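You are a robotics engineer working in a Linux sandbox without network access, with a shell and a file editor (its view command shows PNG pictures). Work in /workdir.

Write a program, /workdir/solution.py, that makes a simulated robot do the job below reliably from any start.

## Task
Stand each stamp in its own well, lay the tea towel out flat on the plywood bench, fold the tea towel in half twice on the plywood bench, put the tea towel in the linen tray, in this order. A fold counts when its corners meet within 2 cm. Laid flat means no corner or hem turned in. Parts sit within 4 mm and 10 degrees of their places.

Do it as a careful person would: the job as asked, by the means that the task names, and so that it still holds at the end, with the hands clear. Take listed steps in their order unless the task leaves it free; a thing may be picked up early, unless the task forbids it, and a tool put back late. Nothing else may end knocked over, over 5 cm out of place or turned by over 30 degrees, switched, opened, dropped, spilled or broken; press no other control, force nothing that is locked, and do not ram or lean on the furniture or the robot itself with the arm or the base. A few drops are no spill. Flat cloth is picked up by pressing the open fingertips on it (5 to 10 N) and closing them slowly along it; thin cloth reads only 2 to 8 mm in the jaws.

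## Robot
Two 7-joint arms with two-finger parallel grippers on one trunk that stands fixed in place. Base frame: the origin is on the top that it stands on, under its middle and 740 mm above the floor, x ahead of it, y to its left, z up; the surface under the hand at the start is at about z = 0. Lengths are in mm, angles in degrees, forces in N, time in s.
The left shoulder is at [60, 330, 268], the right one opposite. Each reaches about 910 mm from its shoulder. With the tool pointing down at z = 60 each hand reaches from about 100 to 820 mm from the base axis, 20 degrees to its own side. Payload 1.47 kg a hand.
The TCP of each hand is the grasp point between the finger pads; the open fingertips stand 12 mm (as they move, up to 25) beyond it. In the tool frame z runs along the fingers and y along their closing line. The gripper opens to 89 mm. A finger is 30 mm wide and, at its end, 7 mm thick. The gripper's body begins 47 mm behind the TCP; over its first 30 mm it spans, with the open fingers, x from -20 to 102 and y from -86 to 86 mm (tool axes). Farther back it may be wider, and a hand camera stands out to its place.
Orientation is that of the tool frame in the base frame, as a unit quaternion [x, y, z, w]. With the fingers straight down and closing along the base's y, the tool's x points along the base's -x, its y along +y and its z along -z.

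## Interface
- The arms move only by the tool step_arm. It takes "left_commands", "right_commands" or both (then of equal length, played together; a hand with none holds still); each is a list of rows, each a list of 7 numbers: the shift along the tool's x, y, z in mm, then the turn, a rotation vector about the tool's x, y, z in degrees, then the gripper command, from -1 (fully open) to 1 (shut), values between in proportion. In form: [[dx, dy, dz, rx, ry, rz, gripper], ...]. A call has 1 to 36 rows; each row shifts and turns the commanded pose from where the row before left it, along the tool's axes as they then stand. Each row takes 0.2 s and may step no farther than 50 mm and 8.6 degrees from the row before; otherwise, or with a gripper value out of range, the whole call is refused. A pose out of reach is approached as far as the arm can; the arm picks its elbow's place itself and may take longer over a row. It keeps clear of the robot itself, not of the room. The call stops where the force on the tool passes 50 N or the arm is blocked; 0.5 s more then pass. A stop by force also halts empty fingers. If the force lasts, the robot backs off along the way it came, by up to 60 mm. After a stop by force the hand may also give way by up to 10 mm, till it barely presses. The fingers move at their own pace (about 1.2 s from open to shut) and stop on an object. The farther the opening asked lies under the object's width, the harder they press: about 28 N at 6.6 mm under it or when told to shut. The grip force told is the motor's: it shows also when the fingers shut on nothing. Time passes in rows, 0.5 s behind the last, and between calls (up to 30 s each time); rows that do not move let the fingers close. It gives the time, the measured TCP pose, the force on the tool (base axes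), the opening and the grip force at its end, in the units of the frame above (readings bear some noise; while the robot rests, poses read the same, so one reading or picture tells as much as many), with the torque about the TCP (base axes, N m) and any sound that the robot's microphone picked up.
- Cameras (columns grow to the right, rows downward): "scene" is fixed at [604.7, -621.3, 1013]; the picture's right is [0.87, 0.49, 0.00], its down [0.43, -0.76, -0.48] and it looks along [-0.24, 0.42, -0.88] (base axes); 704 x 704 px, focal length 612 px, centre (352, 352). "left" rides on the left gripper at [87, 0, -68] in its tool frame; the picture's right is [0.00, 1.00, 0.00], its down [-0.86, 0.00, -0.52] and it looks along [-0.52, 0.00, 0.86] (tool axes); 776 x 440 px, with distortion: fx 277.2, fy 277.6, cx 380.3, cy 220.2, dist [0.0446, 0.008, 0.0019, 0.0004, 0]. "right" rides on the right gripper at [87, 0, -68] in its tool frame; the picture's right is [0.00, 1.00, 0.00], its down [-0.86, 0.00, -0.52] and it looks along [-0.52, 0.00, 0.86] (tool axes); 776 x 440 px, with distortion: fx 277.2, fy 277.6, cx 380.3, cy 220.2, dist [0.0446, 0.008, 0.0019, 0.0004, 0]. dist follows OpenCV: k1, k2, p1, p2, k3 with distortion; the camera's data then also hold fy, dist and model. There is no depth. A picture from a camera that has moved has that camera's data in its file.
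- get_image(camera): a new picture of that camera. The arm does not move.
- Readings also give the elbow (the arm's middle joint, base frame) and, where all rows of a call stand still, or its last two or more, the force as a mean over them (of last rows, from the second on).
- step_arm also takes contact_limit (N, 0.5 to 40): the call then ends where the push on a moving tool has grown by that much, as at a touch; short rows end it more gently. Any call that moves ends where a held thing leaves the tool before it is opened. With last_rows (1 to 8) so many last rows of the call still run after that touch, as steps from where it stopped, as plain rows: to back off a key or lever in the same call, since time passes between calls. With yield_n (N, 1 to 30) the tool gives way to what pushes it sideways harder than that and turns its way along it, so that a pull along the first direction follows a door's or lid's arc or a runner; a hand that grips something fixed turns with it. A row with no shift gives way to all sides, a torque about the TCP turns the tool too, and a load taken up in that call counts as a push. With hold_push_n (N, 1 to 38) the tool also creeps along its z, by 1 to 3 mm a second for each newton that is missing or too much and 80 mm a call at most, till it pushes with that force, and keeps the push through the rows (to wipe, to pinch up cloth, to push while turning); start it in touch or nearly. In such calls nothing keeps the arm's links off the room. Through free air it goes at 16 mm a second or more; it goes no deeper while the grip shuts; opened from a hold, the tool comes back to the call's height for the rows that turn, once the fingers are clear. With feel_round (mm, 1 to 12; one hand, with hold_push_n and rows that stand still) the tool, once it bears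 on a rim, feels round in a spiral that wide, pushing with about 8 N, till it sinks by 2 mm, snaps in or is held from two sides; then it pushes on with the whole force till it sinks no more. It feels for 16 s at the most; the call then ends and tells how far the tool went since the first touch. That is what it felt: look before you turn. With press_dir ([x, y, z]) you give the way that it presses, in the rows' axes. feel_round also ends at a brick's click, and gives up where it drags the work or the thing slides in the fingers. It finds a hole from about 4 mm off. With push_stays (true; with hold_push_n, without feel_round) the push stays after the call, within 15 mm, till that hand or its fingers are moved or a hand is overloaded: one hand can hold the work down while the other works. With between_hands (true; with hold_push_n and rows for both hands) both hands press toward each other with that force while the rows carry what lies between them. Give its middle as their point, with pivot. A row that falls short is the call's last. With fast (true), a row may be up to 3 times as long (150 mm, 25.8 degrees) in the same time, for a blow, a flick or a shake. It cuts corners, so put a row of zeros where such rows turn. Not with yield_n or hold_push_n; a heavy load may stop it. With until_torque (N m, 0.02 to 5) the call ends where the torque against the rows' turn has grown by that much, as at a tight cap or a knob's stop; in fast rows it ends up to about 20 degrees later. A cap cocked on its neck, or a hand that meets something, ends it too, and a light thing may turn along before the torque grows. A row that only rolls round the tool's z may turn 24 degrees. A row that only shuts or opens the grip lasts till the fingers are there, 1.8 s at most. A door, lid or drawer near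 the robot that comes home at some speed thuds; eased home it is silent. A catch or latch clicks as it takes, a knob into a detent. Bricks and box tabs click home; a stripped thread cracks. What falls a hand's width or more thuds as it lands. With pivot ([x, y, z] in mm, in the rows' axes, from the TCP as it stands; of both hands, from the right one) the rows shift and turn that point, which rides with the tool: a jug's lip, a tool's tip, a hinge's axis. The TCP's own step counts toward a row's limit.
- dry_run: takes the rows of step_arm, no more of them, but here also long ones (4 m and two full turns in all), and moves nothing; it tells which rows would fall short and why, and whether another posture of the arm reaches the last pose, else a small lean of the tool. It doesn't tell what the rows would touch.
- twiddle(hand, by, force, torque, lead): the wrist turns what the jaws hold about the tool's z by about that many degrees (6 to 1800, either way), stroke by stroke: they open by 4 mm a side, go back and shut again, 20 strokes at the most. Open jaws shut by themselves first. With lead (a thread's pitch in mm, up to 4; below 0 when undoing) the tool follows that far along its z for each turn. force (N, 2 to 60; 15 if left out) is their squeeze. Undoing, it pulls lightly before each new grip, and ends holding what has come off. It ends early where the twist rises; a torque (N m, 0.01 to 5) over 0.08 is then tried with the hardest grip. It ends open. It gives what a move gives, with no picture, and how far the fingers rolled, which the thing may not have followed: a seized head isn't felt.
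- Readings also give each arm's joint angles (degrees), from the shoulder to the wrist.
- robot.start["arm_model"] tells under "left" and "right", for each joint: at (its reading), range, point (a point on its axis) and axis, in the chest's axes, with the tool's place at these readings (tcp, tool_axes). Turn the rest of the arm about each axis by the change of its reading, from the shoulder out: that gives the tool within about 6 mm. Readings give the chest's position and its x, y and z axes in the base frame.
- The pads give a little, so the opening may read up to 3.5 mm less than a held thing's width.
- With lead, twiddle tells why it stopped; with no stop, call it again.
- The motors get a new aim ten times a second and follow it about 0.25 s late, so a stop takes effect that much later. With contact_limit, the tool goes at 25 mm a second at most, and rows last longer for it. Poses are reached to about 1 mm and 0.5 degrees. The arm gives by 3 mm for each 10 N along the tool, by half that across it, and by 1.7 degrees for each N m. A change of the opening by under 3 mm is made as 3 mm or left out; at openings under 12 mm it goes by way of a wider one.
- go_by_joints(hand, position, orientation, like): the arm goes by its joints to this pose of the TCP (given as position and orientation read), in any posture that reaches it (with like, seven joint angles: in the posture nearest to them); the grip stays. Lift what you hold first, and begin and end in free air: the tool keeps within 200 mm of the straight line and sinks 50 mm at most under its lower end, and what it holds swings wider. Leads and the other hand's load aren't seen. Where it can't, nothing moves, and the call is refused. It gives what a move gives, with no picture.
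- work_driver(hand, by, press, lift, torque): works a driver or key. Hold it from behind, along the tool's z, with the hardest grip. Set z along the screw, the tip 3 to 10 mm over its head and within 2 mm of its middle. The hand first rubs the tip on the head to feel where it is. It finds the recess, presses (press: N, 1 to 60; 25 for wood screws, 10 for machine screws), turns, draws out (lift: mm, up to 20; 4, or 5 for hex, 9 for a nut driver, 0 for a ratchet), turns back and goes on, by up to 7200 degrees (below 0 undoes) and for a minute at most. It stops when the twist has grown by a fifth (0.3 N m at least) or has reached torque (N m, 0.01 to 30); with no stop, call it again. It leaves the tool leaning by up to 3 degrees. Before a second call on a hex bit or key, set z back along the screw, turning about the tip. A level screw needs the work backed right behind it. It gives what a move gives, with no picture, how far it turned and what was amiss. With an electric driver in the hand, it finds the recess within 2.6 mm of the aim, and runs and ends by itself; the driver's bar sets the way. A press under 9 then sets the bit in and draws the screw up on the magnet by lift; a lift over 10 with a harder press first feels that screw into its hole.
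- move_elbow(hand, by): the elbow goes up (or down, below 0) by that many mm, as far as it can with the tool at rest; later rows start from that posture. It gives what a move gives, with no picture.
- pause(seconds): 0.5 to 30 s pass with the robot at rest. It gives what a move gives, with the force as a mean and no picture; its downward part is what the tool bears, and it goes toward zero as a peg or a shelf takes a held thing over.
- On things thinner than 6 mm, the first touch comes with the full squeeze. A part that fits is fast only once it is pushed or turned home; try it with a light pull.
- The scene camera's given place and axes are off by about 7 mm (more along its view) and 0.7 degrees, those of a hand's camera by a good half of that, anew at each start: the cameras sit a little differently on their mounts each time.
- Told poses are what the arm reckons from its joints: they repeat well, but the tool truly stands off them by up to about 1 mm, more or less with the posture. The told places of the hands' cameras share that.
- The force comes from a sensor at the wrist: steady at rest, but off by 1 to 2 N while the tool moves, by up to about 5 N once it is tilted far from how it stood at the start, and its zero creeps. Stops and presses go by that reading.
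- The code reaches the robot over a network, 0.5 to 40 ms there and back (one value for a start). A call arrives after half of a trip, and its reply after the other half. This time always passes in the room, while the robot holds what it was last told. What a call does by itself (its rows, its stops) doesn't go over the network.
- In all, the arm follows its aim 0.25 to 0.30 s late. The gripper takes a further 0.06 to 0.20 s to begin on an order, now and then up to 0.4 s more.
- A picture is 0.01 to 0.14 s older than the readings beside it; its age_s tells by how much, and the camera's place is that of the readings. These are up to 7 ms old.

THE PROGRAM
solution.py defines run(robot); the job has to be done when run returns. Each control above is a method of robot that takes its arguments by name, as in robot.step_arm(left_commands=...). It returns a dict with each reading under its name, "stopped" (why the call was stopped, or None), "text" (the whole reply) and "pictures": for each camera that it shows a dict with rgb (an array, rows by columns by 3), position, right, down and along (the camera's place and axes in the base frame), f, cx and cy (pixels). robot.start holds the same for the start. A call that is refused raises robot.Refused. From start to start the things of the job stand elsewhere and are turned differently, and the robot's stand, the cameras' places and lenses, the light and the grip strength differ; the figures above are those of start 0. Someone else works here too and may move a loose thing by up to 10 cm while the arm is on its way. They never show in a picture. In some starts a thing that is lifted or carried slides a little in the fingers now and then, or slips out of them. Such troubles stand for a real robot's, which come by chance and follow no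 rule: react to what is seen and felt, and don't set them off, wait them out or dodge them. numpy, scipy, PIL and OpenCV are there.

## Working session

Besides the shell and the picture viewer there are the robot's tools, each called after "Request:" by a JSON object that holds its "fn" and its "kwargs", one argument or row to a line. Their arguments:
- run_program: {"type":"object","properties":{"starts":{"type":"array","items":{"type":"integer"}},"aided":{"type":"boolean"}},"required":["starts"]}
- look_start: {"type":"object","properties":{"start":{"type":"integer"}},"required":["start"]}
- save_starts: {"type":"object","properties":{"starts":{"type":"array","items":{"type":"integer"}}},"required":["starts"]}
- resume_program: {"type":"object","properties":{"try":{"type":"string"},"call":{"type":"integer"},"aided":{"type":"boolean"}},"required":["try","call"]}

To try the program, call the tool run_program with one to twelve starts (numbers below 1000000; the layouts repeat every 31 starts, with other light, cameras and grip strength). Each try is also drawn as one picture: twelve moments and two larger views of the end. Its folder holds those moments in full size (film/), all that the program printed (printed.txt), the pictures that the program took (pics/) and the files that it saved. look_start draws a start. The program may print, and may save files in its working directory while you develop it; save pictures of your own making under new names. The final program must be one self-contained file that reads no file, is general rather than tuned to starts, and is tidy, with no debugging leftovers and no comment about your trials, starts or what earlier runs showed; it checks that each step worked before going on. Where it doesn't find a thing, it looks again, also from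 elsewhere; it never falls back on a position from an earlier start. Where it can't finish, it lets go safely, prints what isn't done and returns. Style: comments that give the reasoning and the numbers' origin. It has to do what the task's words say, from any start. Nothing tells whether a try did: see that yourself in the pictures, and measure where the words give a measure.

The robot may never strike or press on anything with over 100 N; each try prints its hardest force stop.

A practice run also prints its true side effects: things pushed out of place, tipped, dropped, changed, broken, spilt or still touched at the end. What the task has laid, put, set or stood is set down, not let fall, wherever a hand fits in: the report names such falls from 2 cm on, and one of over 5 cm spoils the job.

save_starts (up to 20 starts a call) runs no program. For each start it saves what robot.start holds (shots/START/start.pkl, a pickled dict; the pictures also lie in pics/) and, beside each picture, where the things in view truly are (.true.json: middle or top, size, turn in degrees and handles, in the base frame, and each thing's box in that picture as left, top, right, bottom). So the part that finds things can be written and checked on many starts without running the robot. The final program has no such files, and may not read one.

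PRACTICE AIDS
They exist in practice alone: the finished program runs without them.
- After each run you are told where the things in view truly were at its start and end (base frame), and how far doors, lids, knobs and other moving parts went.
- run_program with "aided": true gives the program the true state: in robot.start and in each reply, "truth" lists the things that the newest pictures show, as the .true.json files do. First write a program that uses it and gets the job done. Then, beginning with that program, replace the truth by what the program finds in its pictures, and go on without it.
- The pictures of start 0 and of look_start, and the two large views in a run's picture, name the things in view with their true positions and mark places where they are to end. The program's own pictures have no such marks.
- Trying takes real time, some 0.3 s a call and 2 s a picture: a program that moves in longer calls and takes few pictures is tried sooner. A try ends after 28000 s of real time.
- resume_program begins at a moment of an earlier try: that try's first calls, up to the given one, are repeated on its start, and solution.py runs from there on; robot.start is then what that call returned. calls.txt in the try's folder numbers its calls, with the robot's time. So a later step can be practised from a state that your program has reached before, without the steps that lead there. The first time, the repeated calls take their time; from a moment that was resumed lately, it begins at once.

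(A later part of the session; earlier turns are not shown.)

View /workdir/v/a.jpg

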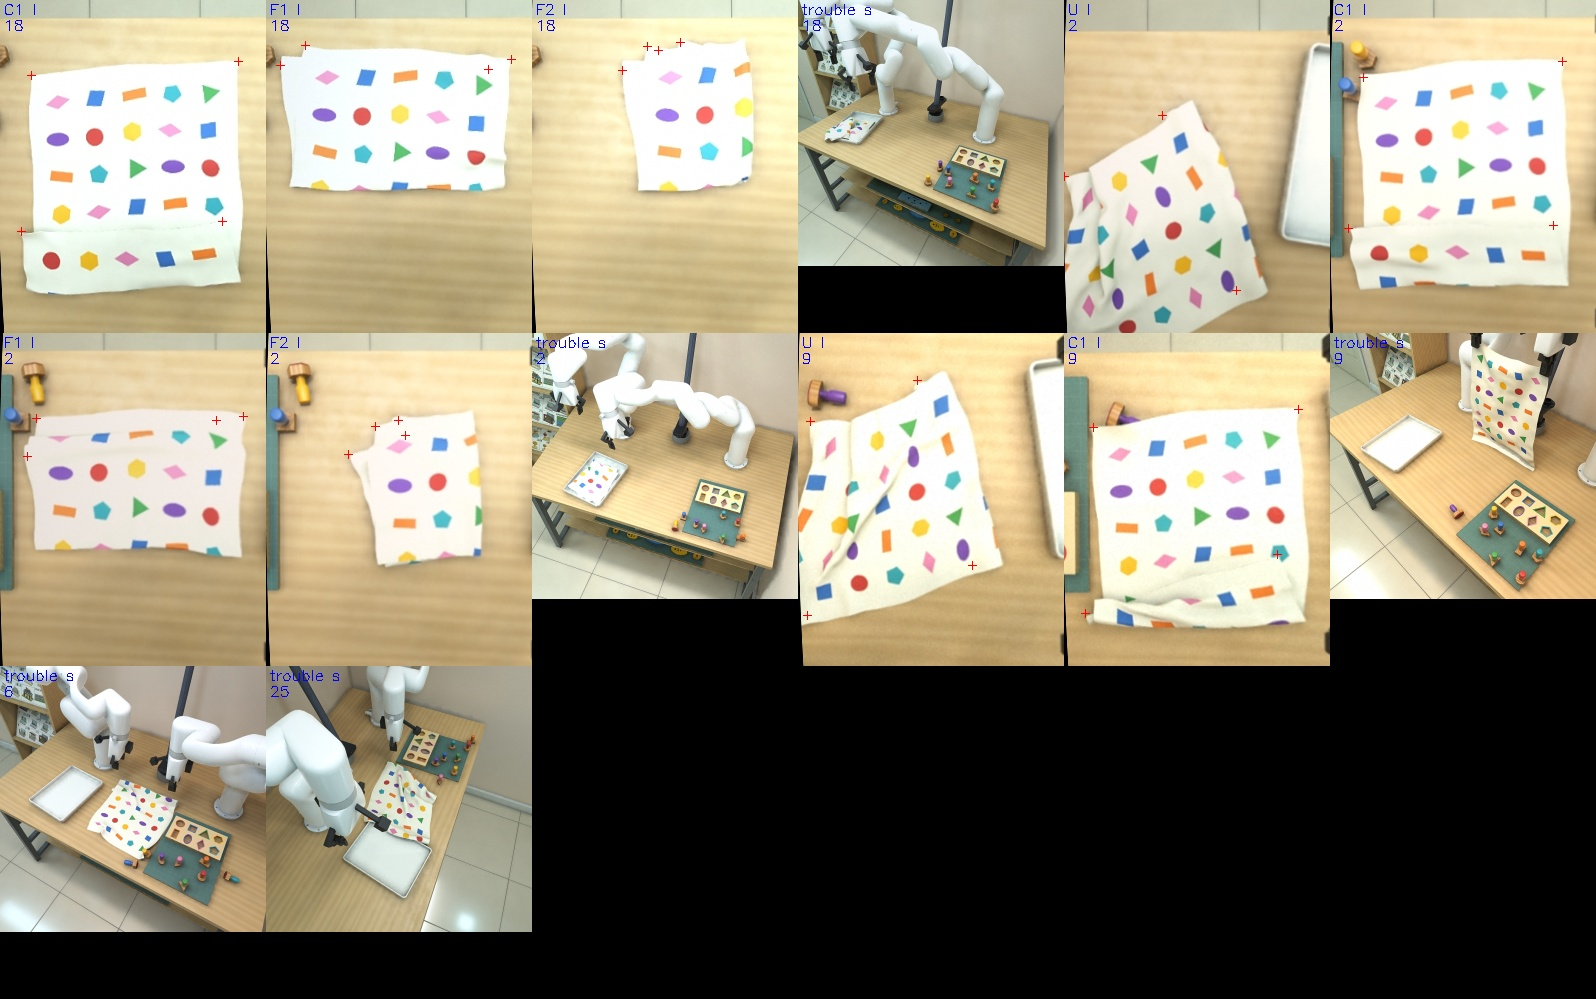

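```bash
cd /workdir && ls && wc -l src/* x2/* && cat src/00_head.py src/05_debug.py src/10_geom.py src/20_view.py
```

```text
__pycache__
build.sh
bx.sh
cam.py
dev.py
fit.py
fits.pkl
mont.py
mounts.pkl
pics
runs
shots
show.py
solution.py
src
start0
t1.py
t2.py
t3.py
t4.py
t5.py
t6.py
tab.py
v
vw.py
x
x2
    3 src/00_head.py
   29 src/05_debug.py
  101 src/10_geom.py
  166 src/20_view.py
  140 src/30_holder.py
  240 src/40_stamp.py
  156 src/50_arms.py
  389 src/60_stamps.py
  121 src/70_towel.py
   13 src/90_main.py
  118 x2/cloth.py
   10 x2/e1.py
    3 x2/ident.py
 1489 total
import cv2
import numpy as np
from scipy.spatial.transform import Rotation
import pickle, time  #DBG
np.set_printoptions(precision=1, suppress=True, linewidth=200)  #DBG
LOG, NOTES, TRUTH = [], [], {}  #DBG
def note(*a): NOTES.append(" ".join(map(str, a)))  #DBG
def say(*a): note(*a); print(*a)  #DBG
def remember(**k): LOG[-1].update(k)  #DBG
def picture(arms, c): arms.robot.get_image(camera=c)  #DBG
def trace(arms, hands): note("     t", arms.now["time"], "#%d" % arms.robot.calls, *["%s%s w%s F%s" % (h[0], arms.pose(h), arms.width(h), arms.force(h)) for h in hands], arms.now["stopped"] or "")  #DBG
def compare(s):  #DBG
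    t = TRUTH.get(NAMES[s.k] + " stamp")  #DBG
    if t: note("  truth", NAMES[s.k], s.point([-5.25 * (s.k == 2), 0, 26]) - t["centre"], t["tilt"], round(s.tilt), round(nearest(bearing(s.axes[:, 0]) - t["yaw"] - [0, 0, 30, 30, 90, 90, 90, -18][s.k], 0, SYMMETRY[s.k]), 1))  #DBG
class Spy:  #DBG
    def __init__(self, r): self.r, self.start, self.Refused, self.calls, self.last = r, r.start, r.Refused, 0, r.start  #DBG
    def __getattr__(self, name):  #DBG
        def call(**k):  #DBG
            self.calls += 1  #DBG
            out = getattr(self.r, name)(**k)  #DBG
            if name == "get_image":  #DBG
                T = {t["name"]: t for t in out.get("truth") or []}  #DBG
                TRUTH.update(T)  #DBG
                pic = dict(out["pictures"][k["camera"]])  #DBG
                pic["rgb"] = cv2.imencode(".png", np.ascontiguousarray(pic["rgb"]), [cv2.IMWRITE_PNG_COMPRESSION, 1])[1]  #DBG
                LOG.append(dict(cam=k["camera"], pic=pic, truth=T, call=self.calls, now={a: b for a, b in self.last.items() if a not in ("pictures", "truth", "arm_model")}))  #DBG
                note("     pic", len(LOG) - 1, k["camera"])  #DBG
            elif name != "dry_run": self.last = out  #DBG
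            return out  #DBG
        return call  #DBG
    def save(self):  #DBG
        pickle.dump(LOG, open("log.pkl", "wb")); open("notes.txt", "w").write("\n".join(NOTES) + "\n")  #DBG


# ---------------------------------------------------------------- geometry

def unit(v):
    v = np.asarray(v, float)
    return v / np.maximum(np.linalg.norm(v, axis=-1, keepdims=True), 1e-9)


def heading(deg):
    return np.array([np.cos(np.radians(deg)), np.sin(np.radians(deg))])


def bearing(v):
    return float(np.degrees(np.arctan2(v[1], v[0])))


def nearest(angle, to, period=360.0):
    """The angle, shifted by whole periods, that lies nearest to another."""
    return to + (angle - to + period / 2) % period - period / 2


def turned(points, deg):
    c, s = heading(deg)
    return np.asarray(points, float) @ np.array([[c, s], [-s, c]])


def at_height(points, z):
    points = np.asarray(points, float)
    return np.concatenate([points, np.broadcast_to(z, points.shape[:-1])[..., None]], -1)


def spin(vector):
    """Rotation matrix of a rotation vector in degrees."""
    return cv2.Rodrigues(np.radians(np.asarray(vector, float)))[0]


def ring(count, rx, ry, first=0.0):
    a = np.radians(first + np.arange(count) * 360.0 / count)
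    return np.stack([rx * np.cos(a), ry * np.sin(a)], -1)


def rectangle(length, width):
    return np.array([[1, 1], [-1, 1], [-1, -1], [1, -1]]) * [length / 2, width / 2]


def grown(polygon, by):
    """A convex, counter-clockwise polygon with every side moved outward."""
    side = unit(np.roll(polygon, -1, 0) - polygon)
    after = np.stack([side[:, 1], -side[:, 0]], -1)
    before = np.roll(after, 1, 0)
    return polygon + by * (after + before) / (1 + (after * before).sum(1, keepdims=True))


def along_edges(starts, ends, step):
    """Points about a step apart on straight edges: points, directions, edge numbers."""
    counts = np.maximum(1, np.round(np.linalg.norm(ends - starts, axis=1) / step)).astype(int)
    edge = np.repeat(np.arange(len(counts)), counts)
    share = (np.arange(len(edge)) - (np.cumsum(counts) - counts)[edge] + 0.5) / counts[edge]
    span = (ends - starts)[edge]
    return starts[edge] + share[:, None] * span, unit(span), edge


def outline(polygon, step):
    return along_edges(polygon, np.roll(polygon, -1, 0), step)[:2]


def box_distance(points, box):
    """Distance from points to a box (middle, yaw, size) seen from above; below 0 inside it."""
    middle, yaw, size = box
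    over = np.abs(turned(np.asarray(points)[..., :2] - middle, -yaw)) - np.asarray(size) / 2
    return np.linalg.norm(np.maximum(over, 0), axis=-1) + np.minimum(over.max(-1), 0)


def within(points, polygon, margin=0.0):
    """Which points lie in a convex, counter-clockwise polygon that has grown by `margin`."""
    side = unit(np.roll(polygon, -1, 0) - polygon)
    offset = points[..., None, :] - polygon
    return (offset[..., 0] * side[:, 1] - offset[..., 1] * side[:, 0]).max(-1) < margin


def hull_of(points):
    """Numbers of the points that form their convex hull, counter-clockwise."""
    return cv2.convexHull(np.float32(points), returnPoints=False).ravel()


def crossing(origins, directions):
    """The point nearest to several rays."""
    flat = [np.eye(3) - np.outer(d, d) for d in directions]
    return np.linalg.lstsq(np.concatenate(flat), np.concatenate([f @ o for f, o in zip(flat, origins)]),
                           rcond=None)[0]


def solve(residuals, start, rounds=3):
    """Gauss-Newton on a few parameters that are all of the order of mm and degrees."""
    x = np.array(start, float)
    for _ in range(rounds):
        r = residuals(x)
        jacobian = np.stack([(residuals(x + 0.01 * e) - r) / 0.01 for e in np.eye(len(x))], 1)
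        x -= np.linalg.solve(jacobian.T @ jacobian + 1e-4 * np.eye(len(x)), jacobian.T @ r)
    return x


# ---------------------------------------------------------------- pictures

# The handles, the wells' rims and the towel's print share eight colours, in this order.
RED, BLUE, GREEN, YELLOW, ORANGE, PURPLE, PINK, TEAL = range(8)
PAINTS = [(225, 85, 75), (75, 115, 195), (90, 165, 85), (240, 200, 60),
          (245, 165, 85), (165, 115, 205), (245, 165, 200), (95, 195, 195)]
# Where each lies in hue (degrees) and saturation, from deep shade to glare. Wood borders on
# orange and yellow, and the board on teal, so these three begin at a higher saturation.
GAMUTS = [[(-2, .33), (12, .40), (15, 1), (-12, 1), (-12, .58), (-1, .54)],
          [(201, .25), (238, .2), (238, 1), (201, 1)],
          [(78, .28), (140, .22), (147, .4), (147, 1), (78, 1)],
          [(33, .72), (45, .52), (56, .38), (68, .36), (68, 1), (32, 1)],
          [(16, .5), (25, .56), (32, .68), (32, 1), (16, 1)],
          [(246, .15), (292, .14), (316, .38), (300, 1), (246, 1)],
          [(294, .07), (338, .08), (358, .36), (358, .54), (334, .6), (302, .2)],
          [(152, .36), (197, .37), (197, 1), (152, 1)]]


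def gamut_table(corners):
    """A gamut with soft borders, to be looked up by saturation (per cent) and hue."""
    table = np.zeros((101, 3 * 360), np.float32)
    cv2.fillPoly(table, [np.int32(np.multiply(corners, [1, 100]) + [360, 0])], 1.0)
    return cv2.GaussianBlur(table, (0, 0), 1.8).reshape(101, 3, 360).sum(1)


GAMUT_TABLES = [gamut_table(corners) for corners in GAMUTS]


def sample(image, pixels):
    """Bilinear look-up at an array of (column, row); zero outside the picture."""
    flat = np.asarray(pixels, np.float32).reshape(-1, 2)
    count = len(flat)
    rows = np.zeros((count // 1024 + 1, 1024, 2), np.float32)  # remap takes no long rows
    rows.reshape(-1, 2)[:count] = flat
    values = cv2.remap(image, rows, None, cv2.INTER_LINEAR)
    values = values.reshape(-1, *image.shape[2:])[:count]
    return values.reshape(*np.shape(pixels)[:-1], *image.shape[2:])


def ramp(value, low, high):
    return np.clip((value - low) / (high - low), 0, 1)


class View:
    """A picture and its camera. `mount` corrects the told place of the camera:
    a shift (mm) and a turn (degrees), both in the camera's own axes."""

    def __init__(self, picture, mount=np.zeros(6)):
        self.rgb = cv2.GaussianBlur(np.asarray(picture["rgb"], np.float32), (0, 0), 0.8)
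        u, _, vt = np.linalg.svd(np.array([picture[k] for k in ("right", "down", "along")], float))
        self.told = np.array(picture["position"], float), u @ vt
        self.focal = np.array([picture["f"], picture.get("fy", picture["f"])], float)
        self.centre = np.array([picture["cx"], picture["cy"]], float)
        self.dist = np.array(picture.get("dist", np.zeros(5)), float)
        self.hsv = cv2.cvtColor(self.rgb / 255, cv2.COLOR_RGB2HSV)
        self.maps = {}
        self.covers = []  # outlines (pixels) of things that are known to stand in the way
        self.remount(mount)

    def remount(self, mount):
        position, axes = self.told
        self.position = position + mount[:3] @ axes
        self.axes = spin(mount[3:]).T @ axes

    def project(self, points):
        q = (np.asarray(points, float) - self.position) @ self.axes.T
        x, y = (q[..., i] / np.maximum(q[..., 2], 1.0) for i in (0, 1))
        k1, k2, p1, p2, k3 = self.dist
        r = np.minimum(x * x + y * y, 9.0)
        radial = 1 + r * (k1 + r * (k2 + r * k3))
        return np.stack([x * radial + 2 * p1 * x * y + p2 * (r + 2 * x * x),
                         y * radial + 2 * p2 * x * y + p1 * (r + 2 * y * y)], -1) * self.focal + self.centre

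    def rays(self, pixels):
        """Directions in the base frame in which these pixels look."""
        lens = np.array([[self.focal[0], 0, self.centre[0]], [0, self.focal[1], self.centre[1]], [0, 0, 1]])
        flat = cv2.undistortPoints(np.reshape(pixels, (-1, 1, 2)).astype(float), lens, self.dist)
        return unit(at_height(flat.reshape(np.shape(pixels)), 1.0) @ self.axes)

    def scale(self, point):
        """Pixels per mm at a point."""
        return self.focal[0] / max((point - self.position) @ self.axes[2], 20.0)

    def sees(self, points, margin=3):
        pixels = self.project(points)
        return ((pixels >= margin) & (pixels < np.array(self.rgb.shape[1::-1]) - margin)).all(-1)

    def cover(self, points):
        pixels = self.project(points)
        self.covers.append(pixels[hull_of(pixels)])

    def shows(self, points, margin=3):
        """Which points are in the picture with nothing known in front of them."""
        shown, pixels = self.sees(points, margin), self.project(points)
        for polygon in self.covers:
            shown = shown & ~within(pixels, polygon, margin)
        return shown

    def colour(self, k):
        """How surely each pixel has colour k, from 0 to 1."""
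        if k not in self.maps:
            hue, saturation, value = cv2.split(self.hsv)
            inside = GAMUT_TABLES[k][np.int32(saturation * 100 + 0.5), np.int32(hue + 0.5) % 360]
            self.maps[k] = np.float32(inside * ramp(value, 0.18, 0.28))  # black has no hue to trust
        return self.maps[k]

    def across(self, points, directions):
        """Pixels of points on edges, and the edges' normals in the picture."""
        pixels = self.project(points)
        along = unit(self.project(points + 0.5 * directions) - pixels)
        return pixels, np.stack([along[..., 1], -along[..., 0]], -1)

    def contrast(self, pixels, normals):
        """Change of colour over two pixels across an edge, relative to the brightness there."""
        a, b = sample(self.rgb, pixels + normals), sample(self.rgb, pixels - normals)
        return np.linalg.norm(a - b, axis=-1) / (np.linalg.norm(a + b, axis=-1) / 2 + 60)

    def snap(self, points, directions, reach, width=0.0):
        """The picture's edges within `reach` pixels of a model's: pixels, normals, weights.
        With a `width` (mm, on level ground) it finds the middle of painted lines instead."""
        pixels, normals = self.across(points, directions)
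        steps = np.linspace(-reach, reach, 2 * int(2 * reach) + 1)
        line = pixels[:, None] + steps[:, None] * normals[:, None]
        strength = self.contrast(line, normals[:, None])
        if width:
            border = self.project(points + width / 2 * np.cross(directions, [0, 0, 1])) - pixels
            border = ((border * normals).sum(-1, keepdims=True) * normals)[:, None]
            strength = np.sqrt(self.contrast(line + border, normals[:, None])
                               * self.contrast(line - border, normals[:, None]))
        peak = np.zeros_like(strength, bool)
        peak[:, 1:-1] = (strength[:, 1:-1] >= strength[:, :-2]) & (strength[:, 1:-1] > strength[:, 2:])
        best = (np.sqrt(strength) * peak * np.exp(-(steps / reach) ** 2)).argmax(1)
        each, inner = np.arange(len(best)), np.clip(best, 1, len(steps) - 2)
        before, top, after = (strength[each, inner + i] for i in (-1, 0, 1))
        fine = np.clip(0.5 * (after - before) / np.maximum(2 * top - before - after, 1e-6), -1, 1)
        offset = steps[inner] + fine * (steps[1] - steps[0])
        weight = peak[each, best] * ramp(top, 0.02, 0.12) * self.shows(points)
        weight = weight / (1 + (2 * offset / reach) ** 2)
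        return pixels + offset[:, None] * normals, normals, np.sqrt(weight)

    def misfit(self, points, found):
        pixels, normals, weights = found
        return ((self.project(points) - pixels) * normals).sum(-1) * weights


class Grid:
    """A map of the bench from above, with cells of `step` mm; rows run along x."""

    def __init__(self, low, high, step):
        self.low, self.step = np.array(low, float), step
        self.xy = np.stack(np.meshgrid(np.arange(low[0], high[0], step),
                                       np.arange(low[1], high[1], step), indexing="ij"), -1)

    def pixels(self, view, z):
        return view.project(at_height(self.xy, z)).astype(np.float32)

    def draw(self, view, image, z):
        return sample(image, self.pixels(view, z))

    def read(self, image, points):
        return sample(image, ((np.asarray(points)[..., :2] - self.low) / self.step)[..., ::-1])

    def peak(self, image):
        return self.xy[np.unravel_index(image.argmax(), image.shape)]
```

```bash
cd /workdir && cat src/50_arms.py src/70_towel.py src/90_main.py
```

```text
# ---------------------------------------------------------------- the arms

LEFT, RIGHT = "left", "right"
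SHOULDER = {LEFT: np.array([60.0, 330.0]), RIGHT: np.array([60.0, -330.0])}
SHOULDER_HEIGHT = 268.0
WRIST, WRIST_OFFSET = 247.0, 76.0  # the wrist's bend lies that far behind the TCP and beside the tool's axis
DOWN = np.diag([-1.0, 1.0, -1.0])  # the tool's axes with the fingers straight down, at yaw 0
WIDE = 89.0                        # the gripper's full opening
TIP = 24.5                         # from the TCP to the ends of nearly shut fingers
CAMERA = np.array([87.0, 0.0, -68.0])  # the hand camera in the tool's axes


class Trouble(Exception):
    """A step didn't go as planned. The caller looks again and tries anew."""


def pose(point, yaw, opening, pitch=0.0, roll=0.0):
    """A hand's pose as seven numbers that can be interpolated. The camera looks along the yaw's
    heading from behind the fingers; a pitch above 0 leans the hand over with the camera on top."""
    return np.array([*point, yaw, pitch, roll, opening], float)


def tool_axes(p):
    return Rotation.from_euler("ZYX", p[3:6], degrees=True).as_matrix() @ DOWN


def pose_of(position, axes, about_yaw, opening):
    yaw, pitch, roll = Rotation.from_matrix(axes @ DOWN).as_euler("ZYX", degrees=True)
    return pose(position, nearest(yaw, about_yaw), opening, pitch, roll)


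def changed(p, z=None, opening=None, up=0.0, back=0.0):
    """A pose at another height or opening, raised, or drawn back along the fingers."""
    p = p.copy()
    p[:3] += np.array([0, 0, up]) - back * tool_axes(p)[:, 2]
    p[2] = p[2] if z is None else z
    p[6] = p[6] if opening is None else opening
    return p


def easy_yaw(hand, point):
    """The yaw at which the wrist is in the middle of its 175 degrees to either side."""
    return bearing(np.asarray(point)[:2] - SHOULDER[hand]) - 180


def tip_pose(hand, tip, yaw, opening, lean=(0.0, 0.0), level=False):
    """The pose with the fingertips at a point. The hand's top leans by `lean` (degrees toward x and y),
    and by as much more as keeps the wrist from 245 to 635 mm from the shoulder; upper arm and forearm
    make 649 mm. With `level` it only leans so that both fingertips stay equally high."""
    toward = heading(yaw) if level else unit(tip[:2] - SHOULDER[hand])
    for more in sorted(range(-36, 37), key=abs):
        axes = spin(np.cross([0, 0, 1], [*lean + more * toward, 0])) @ tool_axes(pose([0, 0, 0], yaw, 0))
        wrist = tip - (TIP + WRIST) * axes[:, 2] - [*SHOULDER[hand], SHOULDER_HEIGHT]
        if np.linalg.norm(wrist) > 245 and np.hypot(np.hypot(*wrist[:2]) - WRIST_OFFSET, wrist[2]) < 635:
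            break
    return pose_of(tip - TIP * axes[:, 2] + [0, 0, 15 * abs(axes[2, 0])], axes, yaw, opening)


class Arms:
    """Both arms, moved by poses. step_arm counts from the pose last commanded, and its readings
    scatter by 0.3 mm, so that pose is kept here and only drawn a little toward each reading."""

    def __init__(self, robot):
        self.robot, self.now = robot, robot.start
        self.mount = {hand: np.zeros(6) for hand in SHOULDER}
        self.poses = {hand: self.reading(hand, self.width(hand)) for hand in SHOULDER}

    def width(self, hand):
        return self.now[hand + "_gripper_width"]

    def force(self, hand):
        return np.array(self.now[hand + "_force"], float)

    def pose(self, hand):
        return self.poses[hand].copy()

    def reading(self, hand, opening):
        """The measured pose, with the yaw counted on through full turns as the wrist has it."""
        position = self.now[hand + "_position"]
        wrist = self.now[hand + "_joint angles"][6] * (1 if hand == LEFT else -1)
        axes = Rotation.from_quat(self.now[hand + "_orientation"]).as_matrix()
        return pose_of(position, axes, easy_yaw(hand, position) + wrist, opening)

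    def step(self, paths, **options):
        """One call of step_arm. Returns None on arrival, or else why it ended early."""
        self.now = self.robot.step_arm(
            **{hand + "_commands": self.rows(hand, path) for hand, path in paths.items()}, **options)
        ended, pressing = self.now["stopped"], "hold_push_n" in options
        for hand, path in paths.items():
            off = self.reading(hand, path[-1][6]) - path[-1]
            off[3] = off[3] if abs(off[3]) < 270 else nearest(off[3], 0)
            if not (ended or pressing) and (np.linalg.norm(off[:3]) > 8 or np.abs(off[3:6]).max() > 5):
                ended = "the %s arm fell short" % hand
            self.poses[hand] = path[-1] + off * (1.0 if ended or pressing else 0.25)
        trace(self, paths)  #DBG
        return ended

    def rows(self, hand, poses):
        here = self.pose(hand)
        position, axes, rows = here[:3], tool_axes(here), []
        for p in poses:
            shift = (p[:3] - position) @ axes
            turn = Rotation.from_matrix(axes.T @ tool_axes(p)).as_rotvec(degrees=True)
            shift *= 49.5 / max(49.5, np.linalg.norm(shift))
            turn *= 8.55 / max(8.55, np.linalg.norm(turn))
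            rows.append(np.round([*shift, *turn, np.clip(1 - 2 * p[6] / WIDE, -1, 1)], 4).tolist())
            position, axes = position + axes @ shift, axes @ spin(turn)
        return rows

    def move(self, paths, step=45.0, **options):
        """Take one hand or both through lists of poses, at up to `step` mm a row.
        Returns None on arrival, or else why the move ended early."""
        count = len(next(iter(paths.values())))
        points = np.array([[self.pose(hand), *path] for hand, path in paths.items()])
        poses = []
        for i in range(count):
            change = points[:, i + 1] - points[:, i]
            rows = int(np.ceil(max(1, np.linalg.norm(change[:, :3], axis=1).max() / step,
                                   np.abs(change[:, 3:6]).sum(1).max() / 8.4)))
            poses += [points[:, i] + change * (row + 1) / rows for row in range(rows)]
        for first in range(0, len(poses), 35):
            part = np.array(poses[first:first + 35])
            if not options:
                part = np.concatenate([part, part[-1:]])  # a row of rest lets the late arm catch up
            ended = self.step({hand: part[:, i] for i, hand in enumerate(paths)}, **options)
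            if ended:
                return ended
        return None

    def go(self, paths, step=45.0):
        stopped = self.move(paths, step)
        if stopped:
            raise Trouble(stopped)

    def grip(self, openings, **options):
        """Move only the fingers; such a row lasts till they are there."""
        self.step({hand: [changed(self.pose(hand), opening=opening)] for hand, opening in openings.items()},
                  **options)

    def travel(self, hand, aim, height):
        """Up to a height that clears everything, across, and down to a pose."""
        here = self.pose(hand)
        self.go({hand: [changed(here, z=max(here[2], height)), changed(aim, z=max(aim[2], height)), aim]})

    def look(self, hand):
        """A picture of the hand's camera, in which the places of its own fingers are known."""
        view = View(self.robot.get_image(camera=hand)["pictures"][hand], self.mount[hand])
        here, half = self.pose(hand), self.width(hand) / 2
        tip = 12 + (TIP - 11.5) * np.sqrt(max(1 - (2 * half / WIDE) ** 2, 0))  # they swing on an arc
        for side in (-1, 1):
            finger = [[x, side * y, z] for x in (-15, 15) for y, z in
                      ((half, tip), (half + 9, tip), (half, -30), (half + 30, -30))]
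            view.cover(here[:3] + finger @ tool_axes(here).T)
        return view


# ---------------------------------------------------------------- seeing the towel

# The towel's own axes: u along its long hems, v along its short ones, from its middle. Both faces
# bear 7 by 5 shapes, and their colour steps on by one in a row and by three in a column.
TOWEL = np.array([416.0, 298.0])
CELLS = np.array([(column, row) for column in range(7) for row in range(5)])
SPOTS = (CELLS - [3, 2]) * [55.3, 56.0]
INKS = (CELLS @ [1, 3]) % 8
INK_HUES = [(352, 15), (200, 240), (72, 149), (38, 72), (15, 38), (240, 298), (298, 352), (149, 200)]
INK_AREAS = np.array([450.0, 450, 300, 400, 450, 440, 280, 390])
BENCH_MAP = Grid([30, -520], [760, 420], 1.5)


def find_shapes(view, z=2.0):
    """The print's shapes in a picture: rows of x, y, colour and the share of the shape that shows."""
    hue, saturation, value = cv2.split(cv2.cvtColor(BENCH_MAP.draw(view, view.rgb, z) / 255, cv2.COLOR_RGB2HSV))
    saturation *= value > 0.2
    hue -= 6 * ramp(value, 0.96, 1.0) * (hue > 25) * (hue < 72)  # glare turns orange toward yellow
    ground = cv2.morphologyEx(saturation, cv2.MORPH_OPEN, cv2.getStructuringElement(cv2.MORPH_ELLIPSE, (23, 23)))
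    ink = saturation - ground
    # Half of a shape's strength marks its true border, however blurred the picture is.
    inked = (ink > 0.5 * cv2.dilate(ink, np.ones((7, 7)))) & (ink > 0.1) & (ground < 0.33)
    found = []
    for k, (low, high) in enumerate(INK_HUES):
        mask = cv2.morphologyEx(np.uint8(inked & ((hue - low) % 360 < (high - low) % 360)),
                                cv2.MORPH_OPEN, np.ones((3, 3)))
        count, labels, boxes, middles = cv2.connectedComponentsWithStats(mask)
        for i in range(1, count):
            column, row, width, height, area = boxes[i]
            share = area * BENCH_MAP.step ** 2 / INK_AREAS[k]
            patch = np.s_[row:row + height, column:column + width]
            strength = saturation[patch][labels[patch] == i].max()
            if 0.2 < share < 1.9 and max(width, height) < 36 and strength > (0.48 if k in (YELLOW, ORANGE) else 0.22):
                found.append((*BENCH_MAP.low + BENCH_MAP.step * middles[i, ::-1], k, share))
    return np.array(found).reshape(-1, 4)


def readings_of(shapes):
    """All pairs of a shape's number and a cell that has its colour."""
    return np.nonzero(shapes[:, 2, None] == INKS)


def label_shapes(shapes):
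    """Which shape lies in each cell of the print (-1: none), however the towel is crumpled.
    Cloth doesn't stretch, which rules readings out, and where it lies smooth, neighbours keep
    their spacing, which speaks for one. A beam search takes the shapes one by one."""
    shape, cell = readings_of(shapes)
    places, shares = shapes[shape, :2], np.minimum(shapes[shape, 3] + 0.2, 1)
    apart = np.linalg.norm(places[:, None] - places, axis=-1)
    along = np.linalg.norm(SPOTS[cell][:, None] - SPOTS[cell], axis=-1)
    smooth = np.exp(-((apart - along) / 9) ** 2)
    gain = np.outer(shares, shares) * ((along < 60) * (0.3 + 0.7 * smooth) + (along // 20 == 3) * 0.5 * smooth)
    gain -= np.maximum(apart - 1.06 * along - 10, 0) / 8
    gain[along == 0] = -99
    gaps = np.linalg.norm(shapes[:, None, :2] - shapes[:, :2], axis=-1)
    order = [int(((gaps < 90) @ np.minimum(shapes[:, 3], 1)).argmax())]
    while len(order) < len(shapes):
        gap = gaps[order].min(0) / np.minimum(shapes[:, 3], 0.8)
        gap[order] = np.inf
        order.append(int(gap.argmin()))
    scores, chosen = np.zeros(1), np.zeros((1, len(shape)))
    for i in order:
        options = np.flatnonzero(shape == i)
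        scores = np.column_stack([scores[:, None] + chosen @ gain[:, options] - 0.15, scores])
        beam, option = np.unravel_index(np.argsort(-scores, axis=None)[:1500], scores.shape)
        scores, chosen = scores[beam, option], chosen[beam]
        taken = option < len(options)
        chosen[taken, options[option[taken]]] = 1
    labels = np.full(len(CELLS), -1)
    labels[cell[chosen[0] > 0]] = shape[chosen[0] > 0]
    return labels


class Sheet:
    """Where a smooth part of the towel lies; `face` is -1 where its other side is up."""

    def __init__(self, middle, yaw, face):
        self.middle, self.yaw, self.face = np.array(middle, float), yaw, face

    def point(self, own):
        return self.middle + turned(np.multiply(own, [1, self.face]), self.yaw)

    def own(self, points):
        return turned(points - self.middle, -self.yaw) * [1, self.face]


def sheet_through(own, places, face, weights=None):
    """The sheet that best brings points in the towel's own axes to these places."""
    weights = np.ones(len(own)) if weights is None else weights
    a, b = np.multiply(own, [1, face]) @ [1, 1j], np.asarray(places) @ [1, 1j]
    a0, b0 = np.average(a, weights=weights), np.average(b, weights=weights)
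    yaw = np.degrees(np.angle((weights * (b - b0) * np.conj(a - a0)).sum()))
    return Sheet([b0.real, b0.imag] - turned([a0.real, a0.imag], yaw), yaw, face)


def misses(sheet, shapes):
    """For each cell, the distance from where it should lie to the nearest shape of its colour,
    and that shape's number."""
    gaps = np.linalg.norm(sheet.point(SPOTS)[:, None] - shapes[:, :2], axis=-1)
    gaps[INKS[:, None] != shapes[:, 2]] = 999
    return gaps.min(1), gaps.argmin(1)


def find_sheet(shapes, cells, faces=(1, -1)):
    """The sheet on which most of these cells (a mask) show; None if fewer than four do."""
    shape, cell = readings_of(shapes)
    whole = cells[cell] & (shapes[shape, 3] > 0.6)
    places, own = shapes[shape[whole], :2], SPOTS[cell[whole]]
    apart, along = (np.linalg.norm(p[:, None] - p, axis=-1) for p in (places, own))
    pairs = np.argwhere(np.triu((np.abs(apart - along) < 7) & (along > 50) & (along < 90)))
    sheets = [sheet_through(own[pair], places[pair], face) for pair in pairs for face in faces]
    sheet = max(sheets, key=lambda s: ramp(misses(s, shapes)[0][cells], 18, 4).sum(), default=None)
    for reach in (18, 12, 12):
        if sheet is None:
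            break
        gaps, numbers = misses(sheet, shapes)
        near = cells & (gaps < reach) & (shapes[numbers, 3] > 0.6)
        sheet = sheet_through(SPOTS[near], shapes[numbers[near], :2], sheet.face) if near.sum() > 3 else None
    return sheet


def job(robot):
    arms = Arms(robot)
    arms.go({LEFT: [pose([400, 280, 300], -180, WIDE)], RIGHT: [pose([340, -400, 330], -180, WIDE)]})
    StampJob(arms).run()


def run(robot):
    robot = Spy(robot)  #DBG
    try: return job(robot)  #DBG
    finally: robot.save()  #DBG
    job(robot)
```

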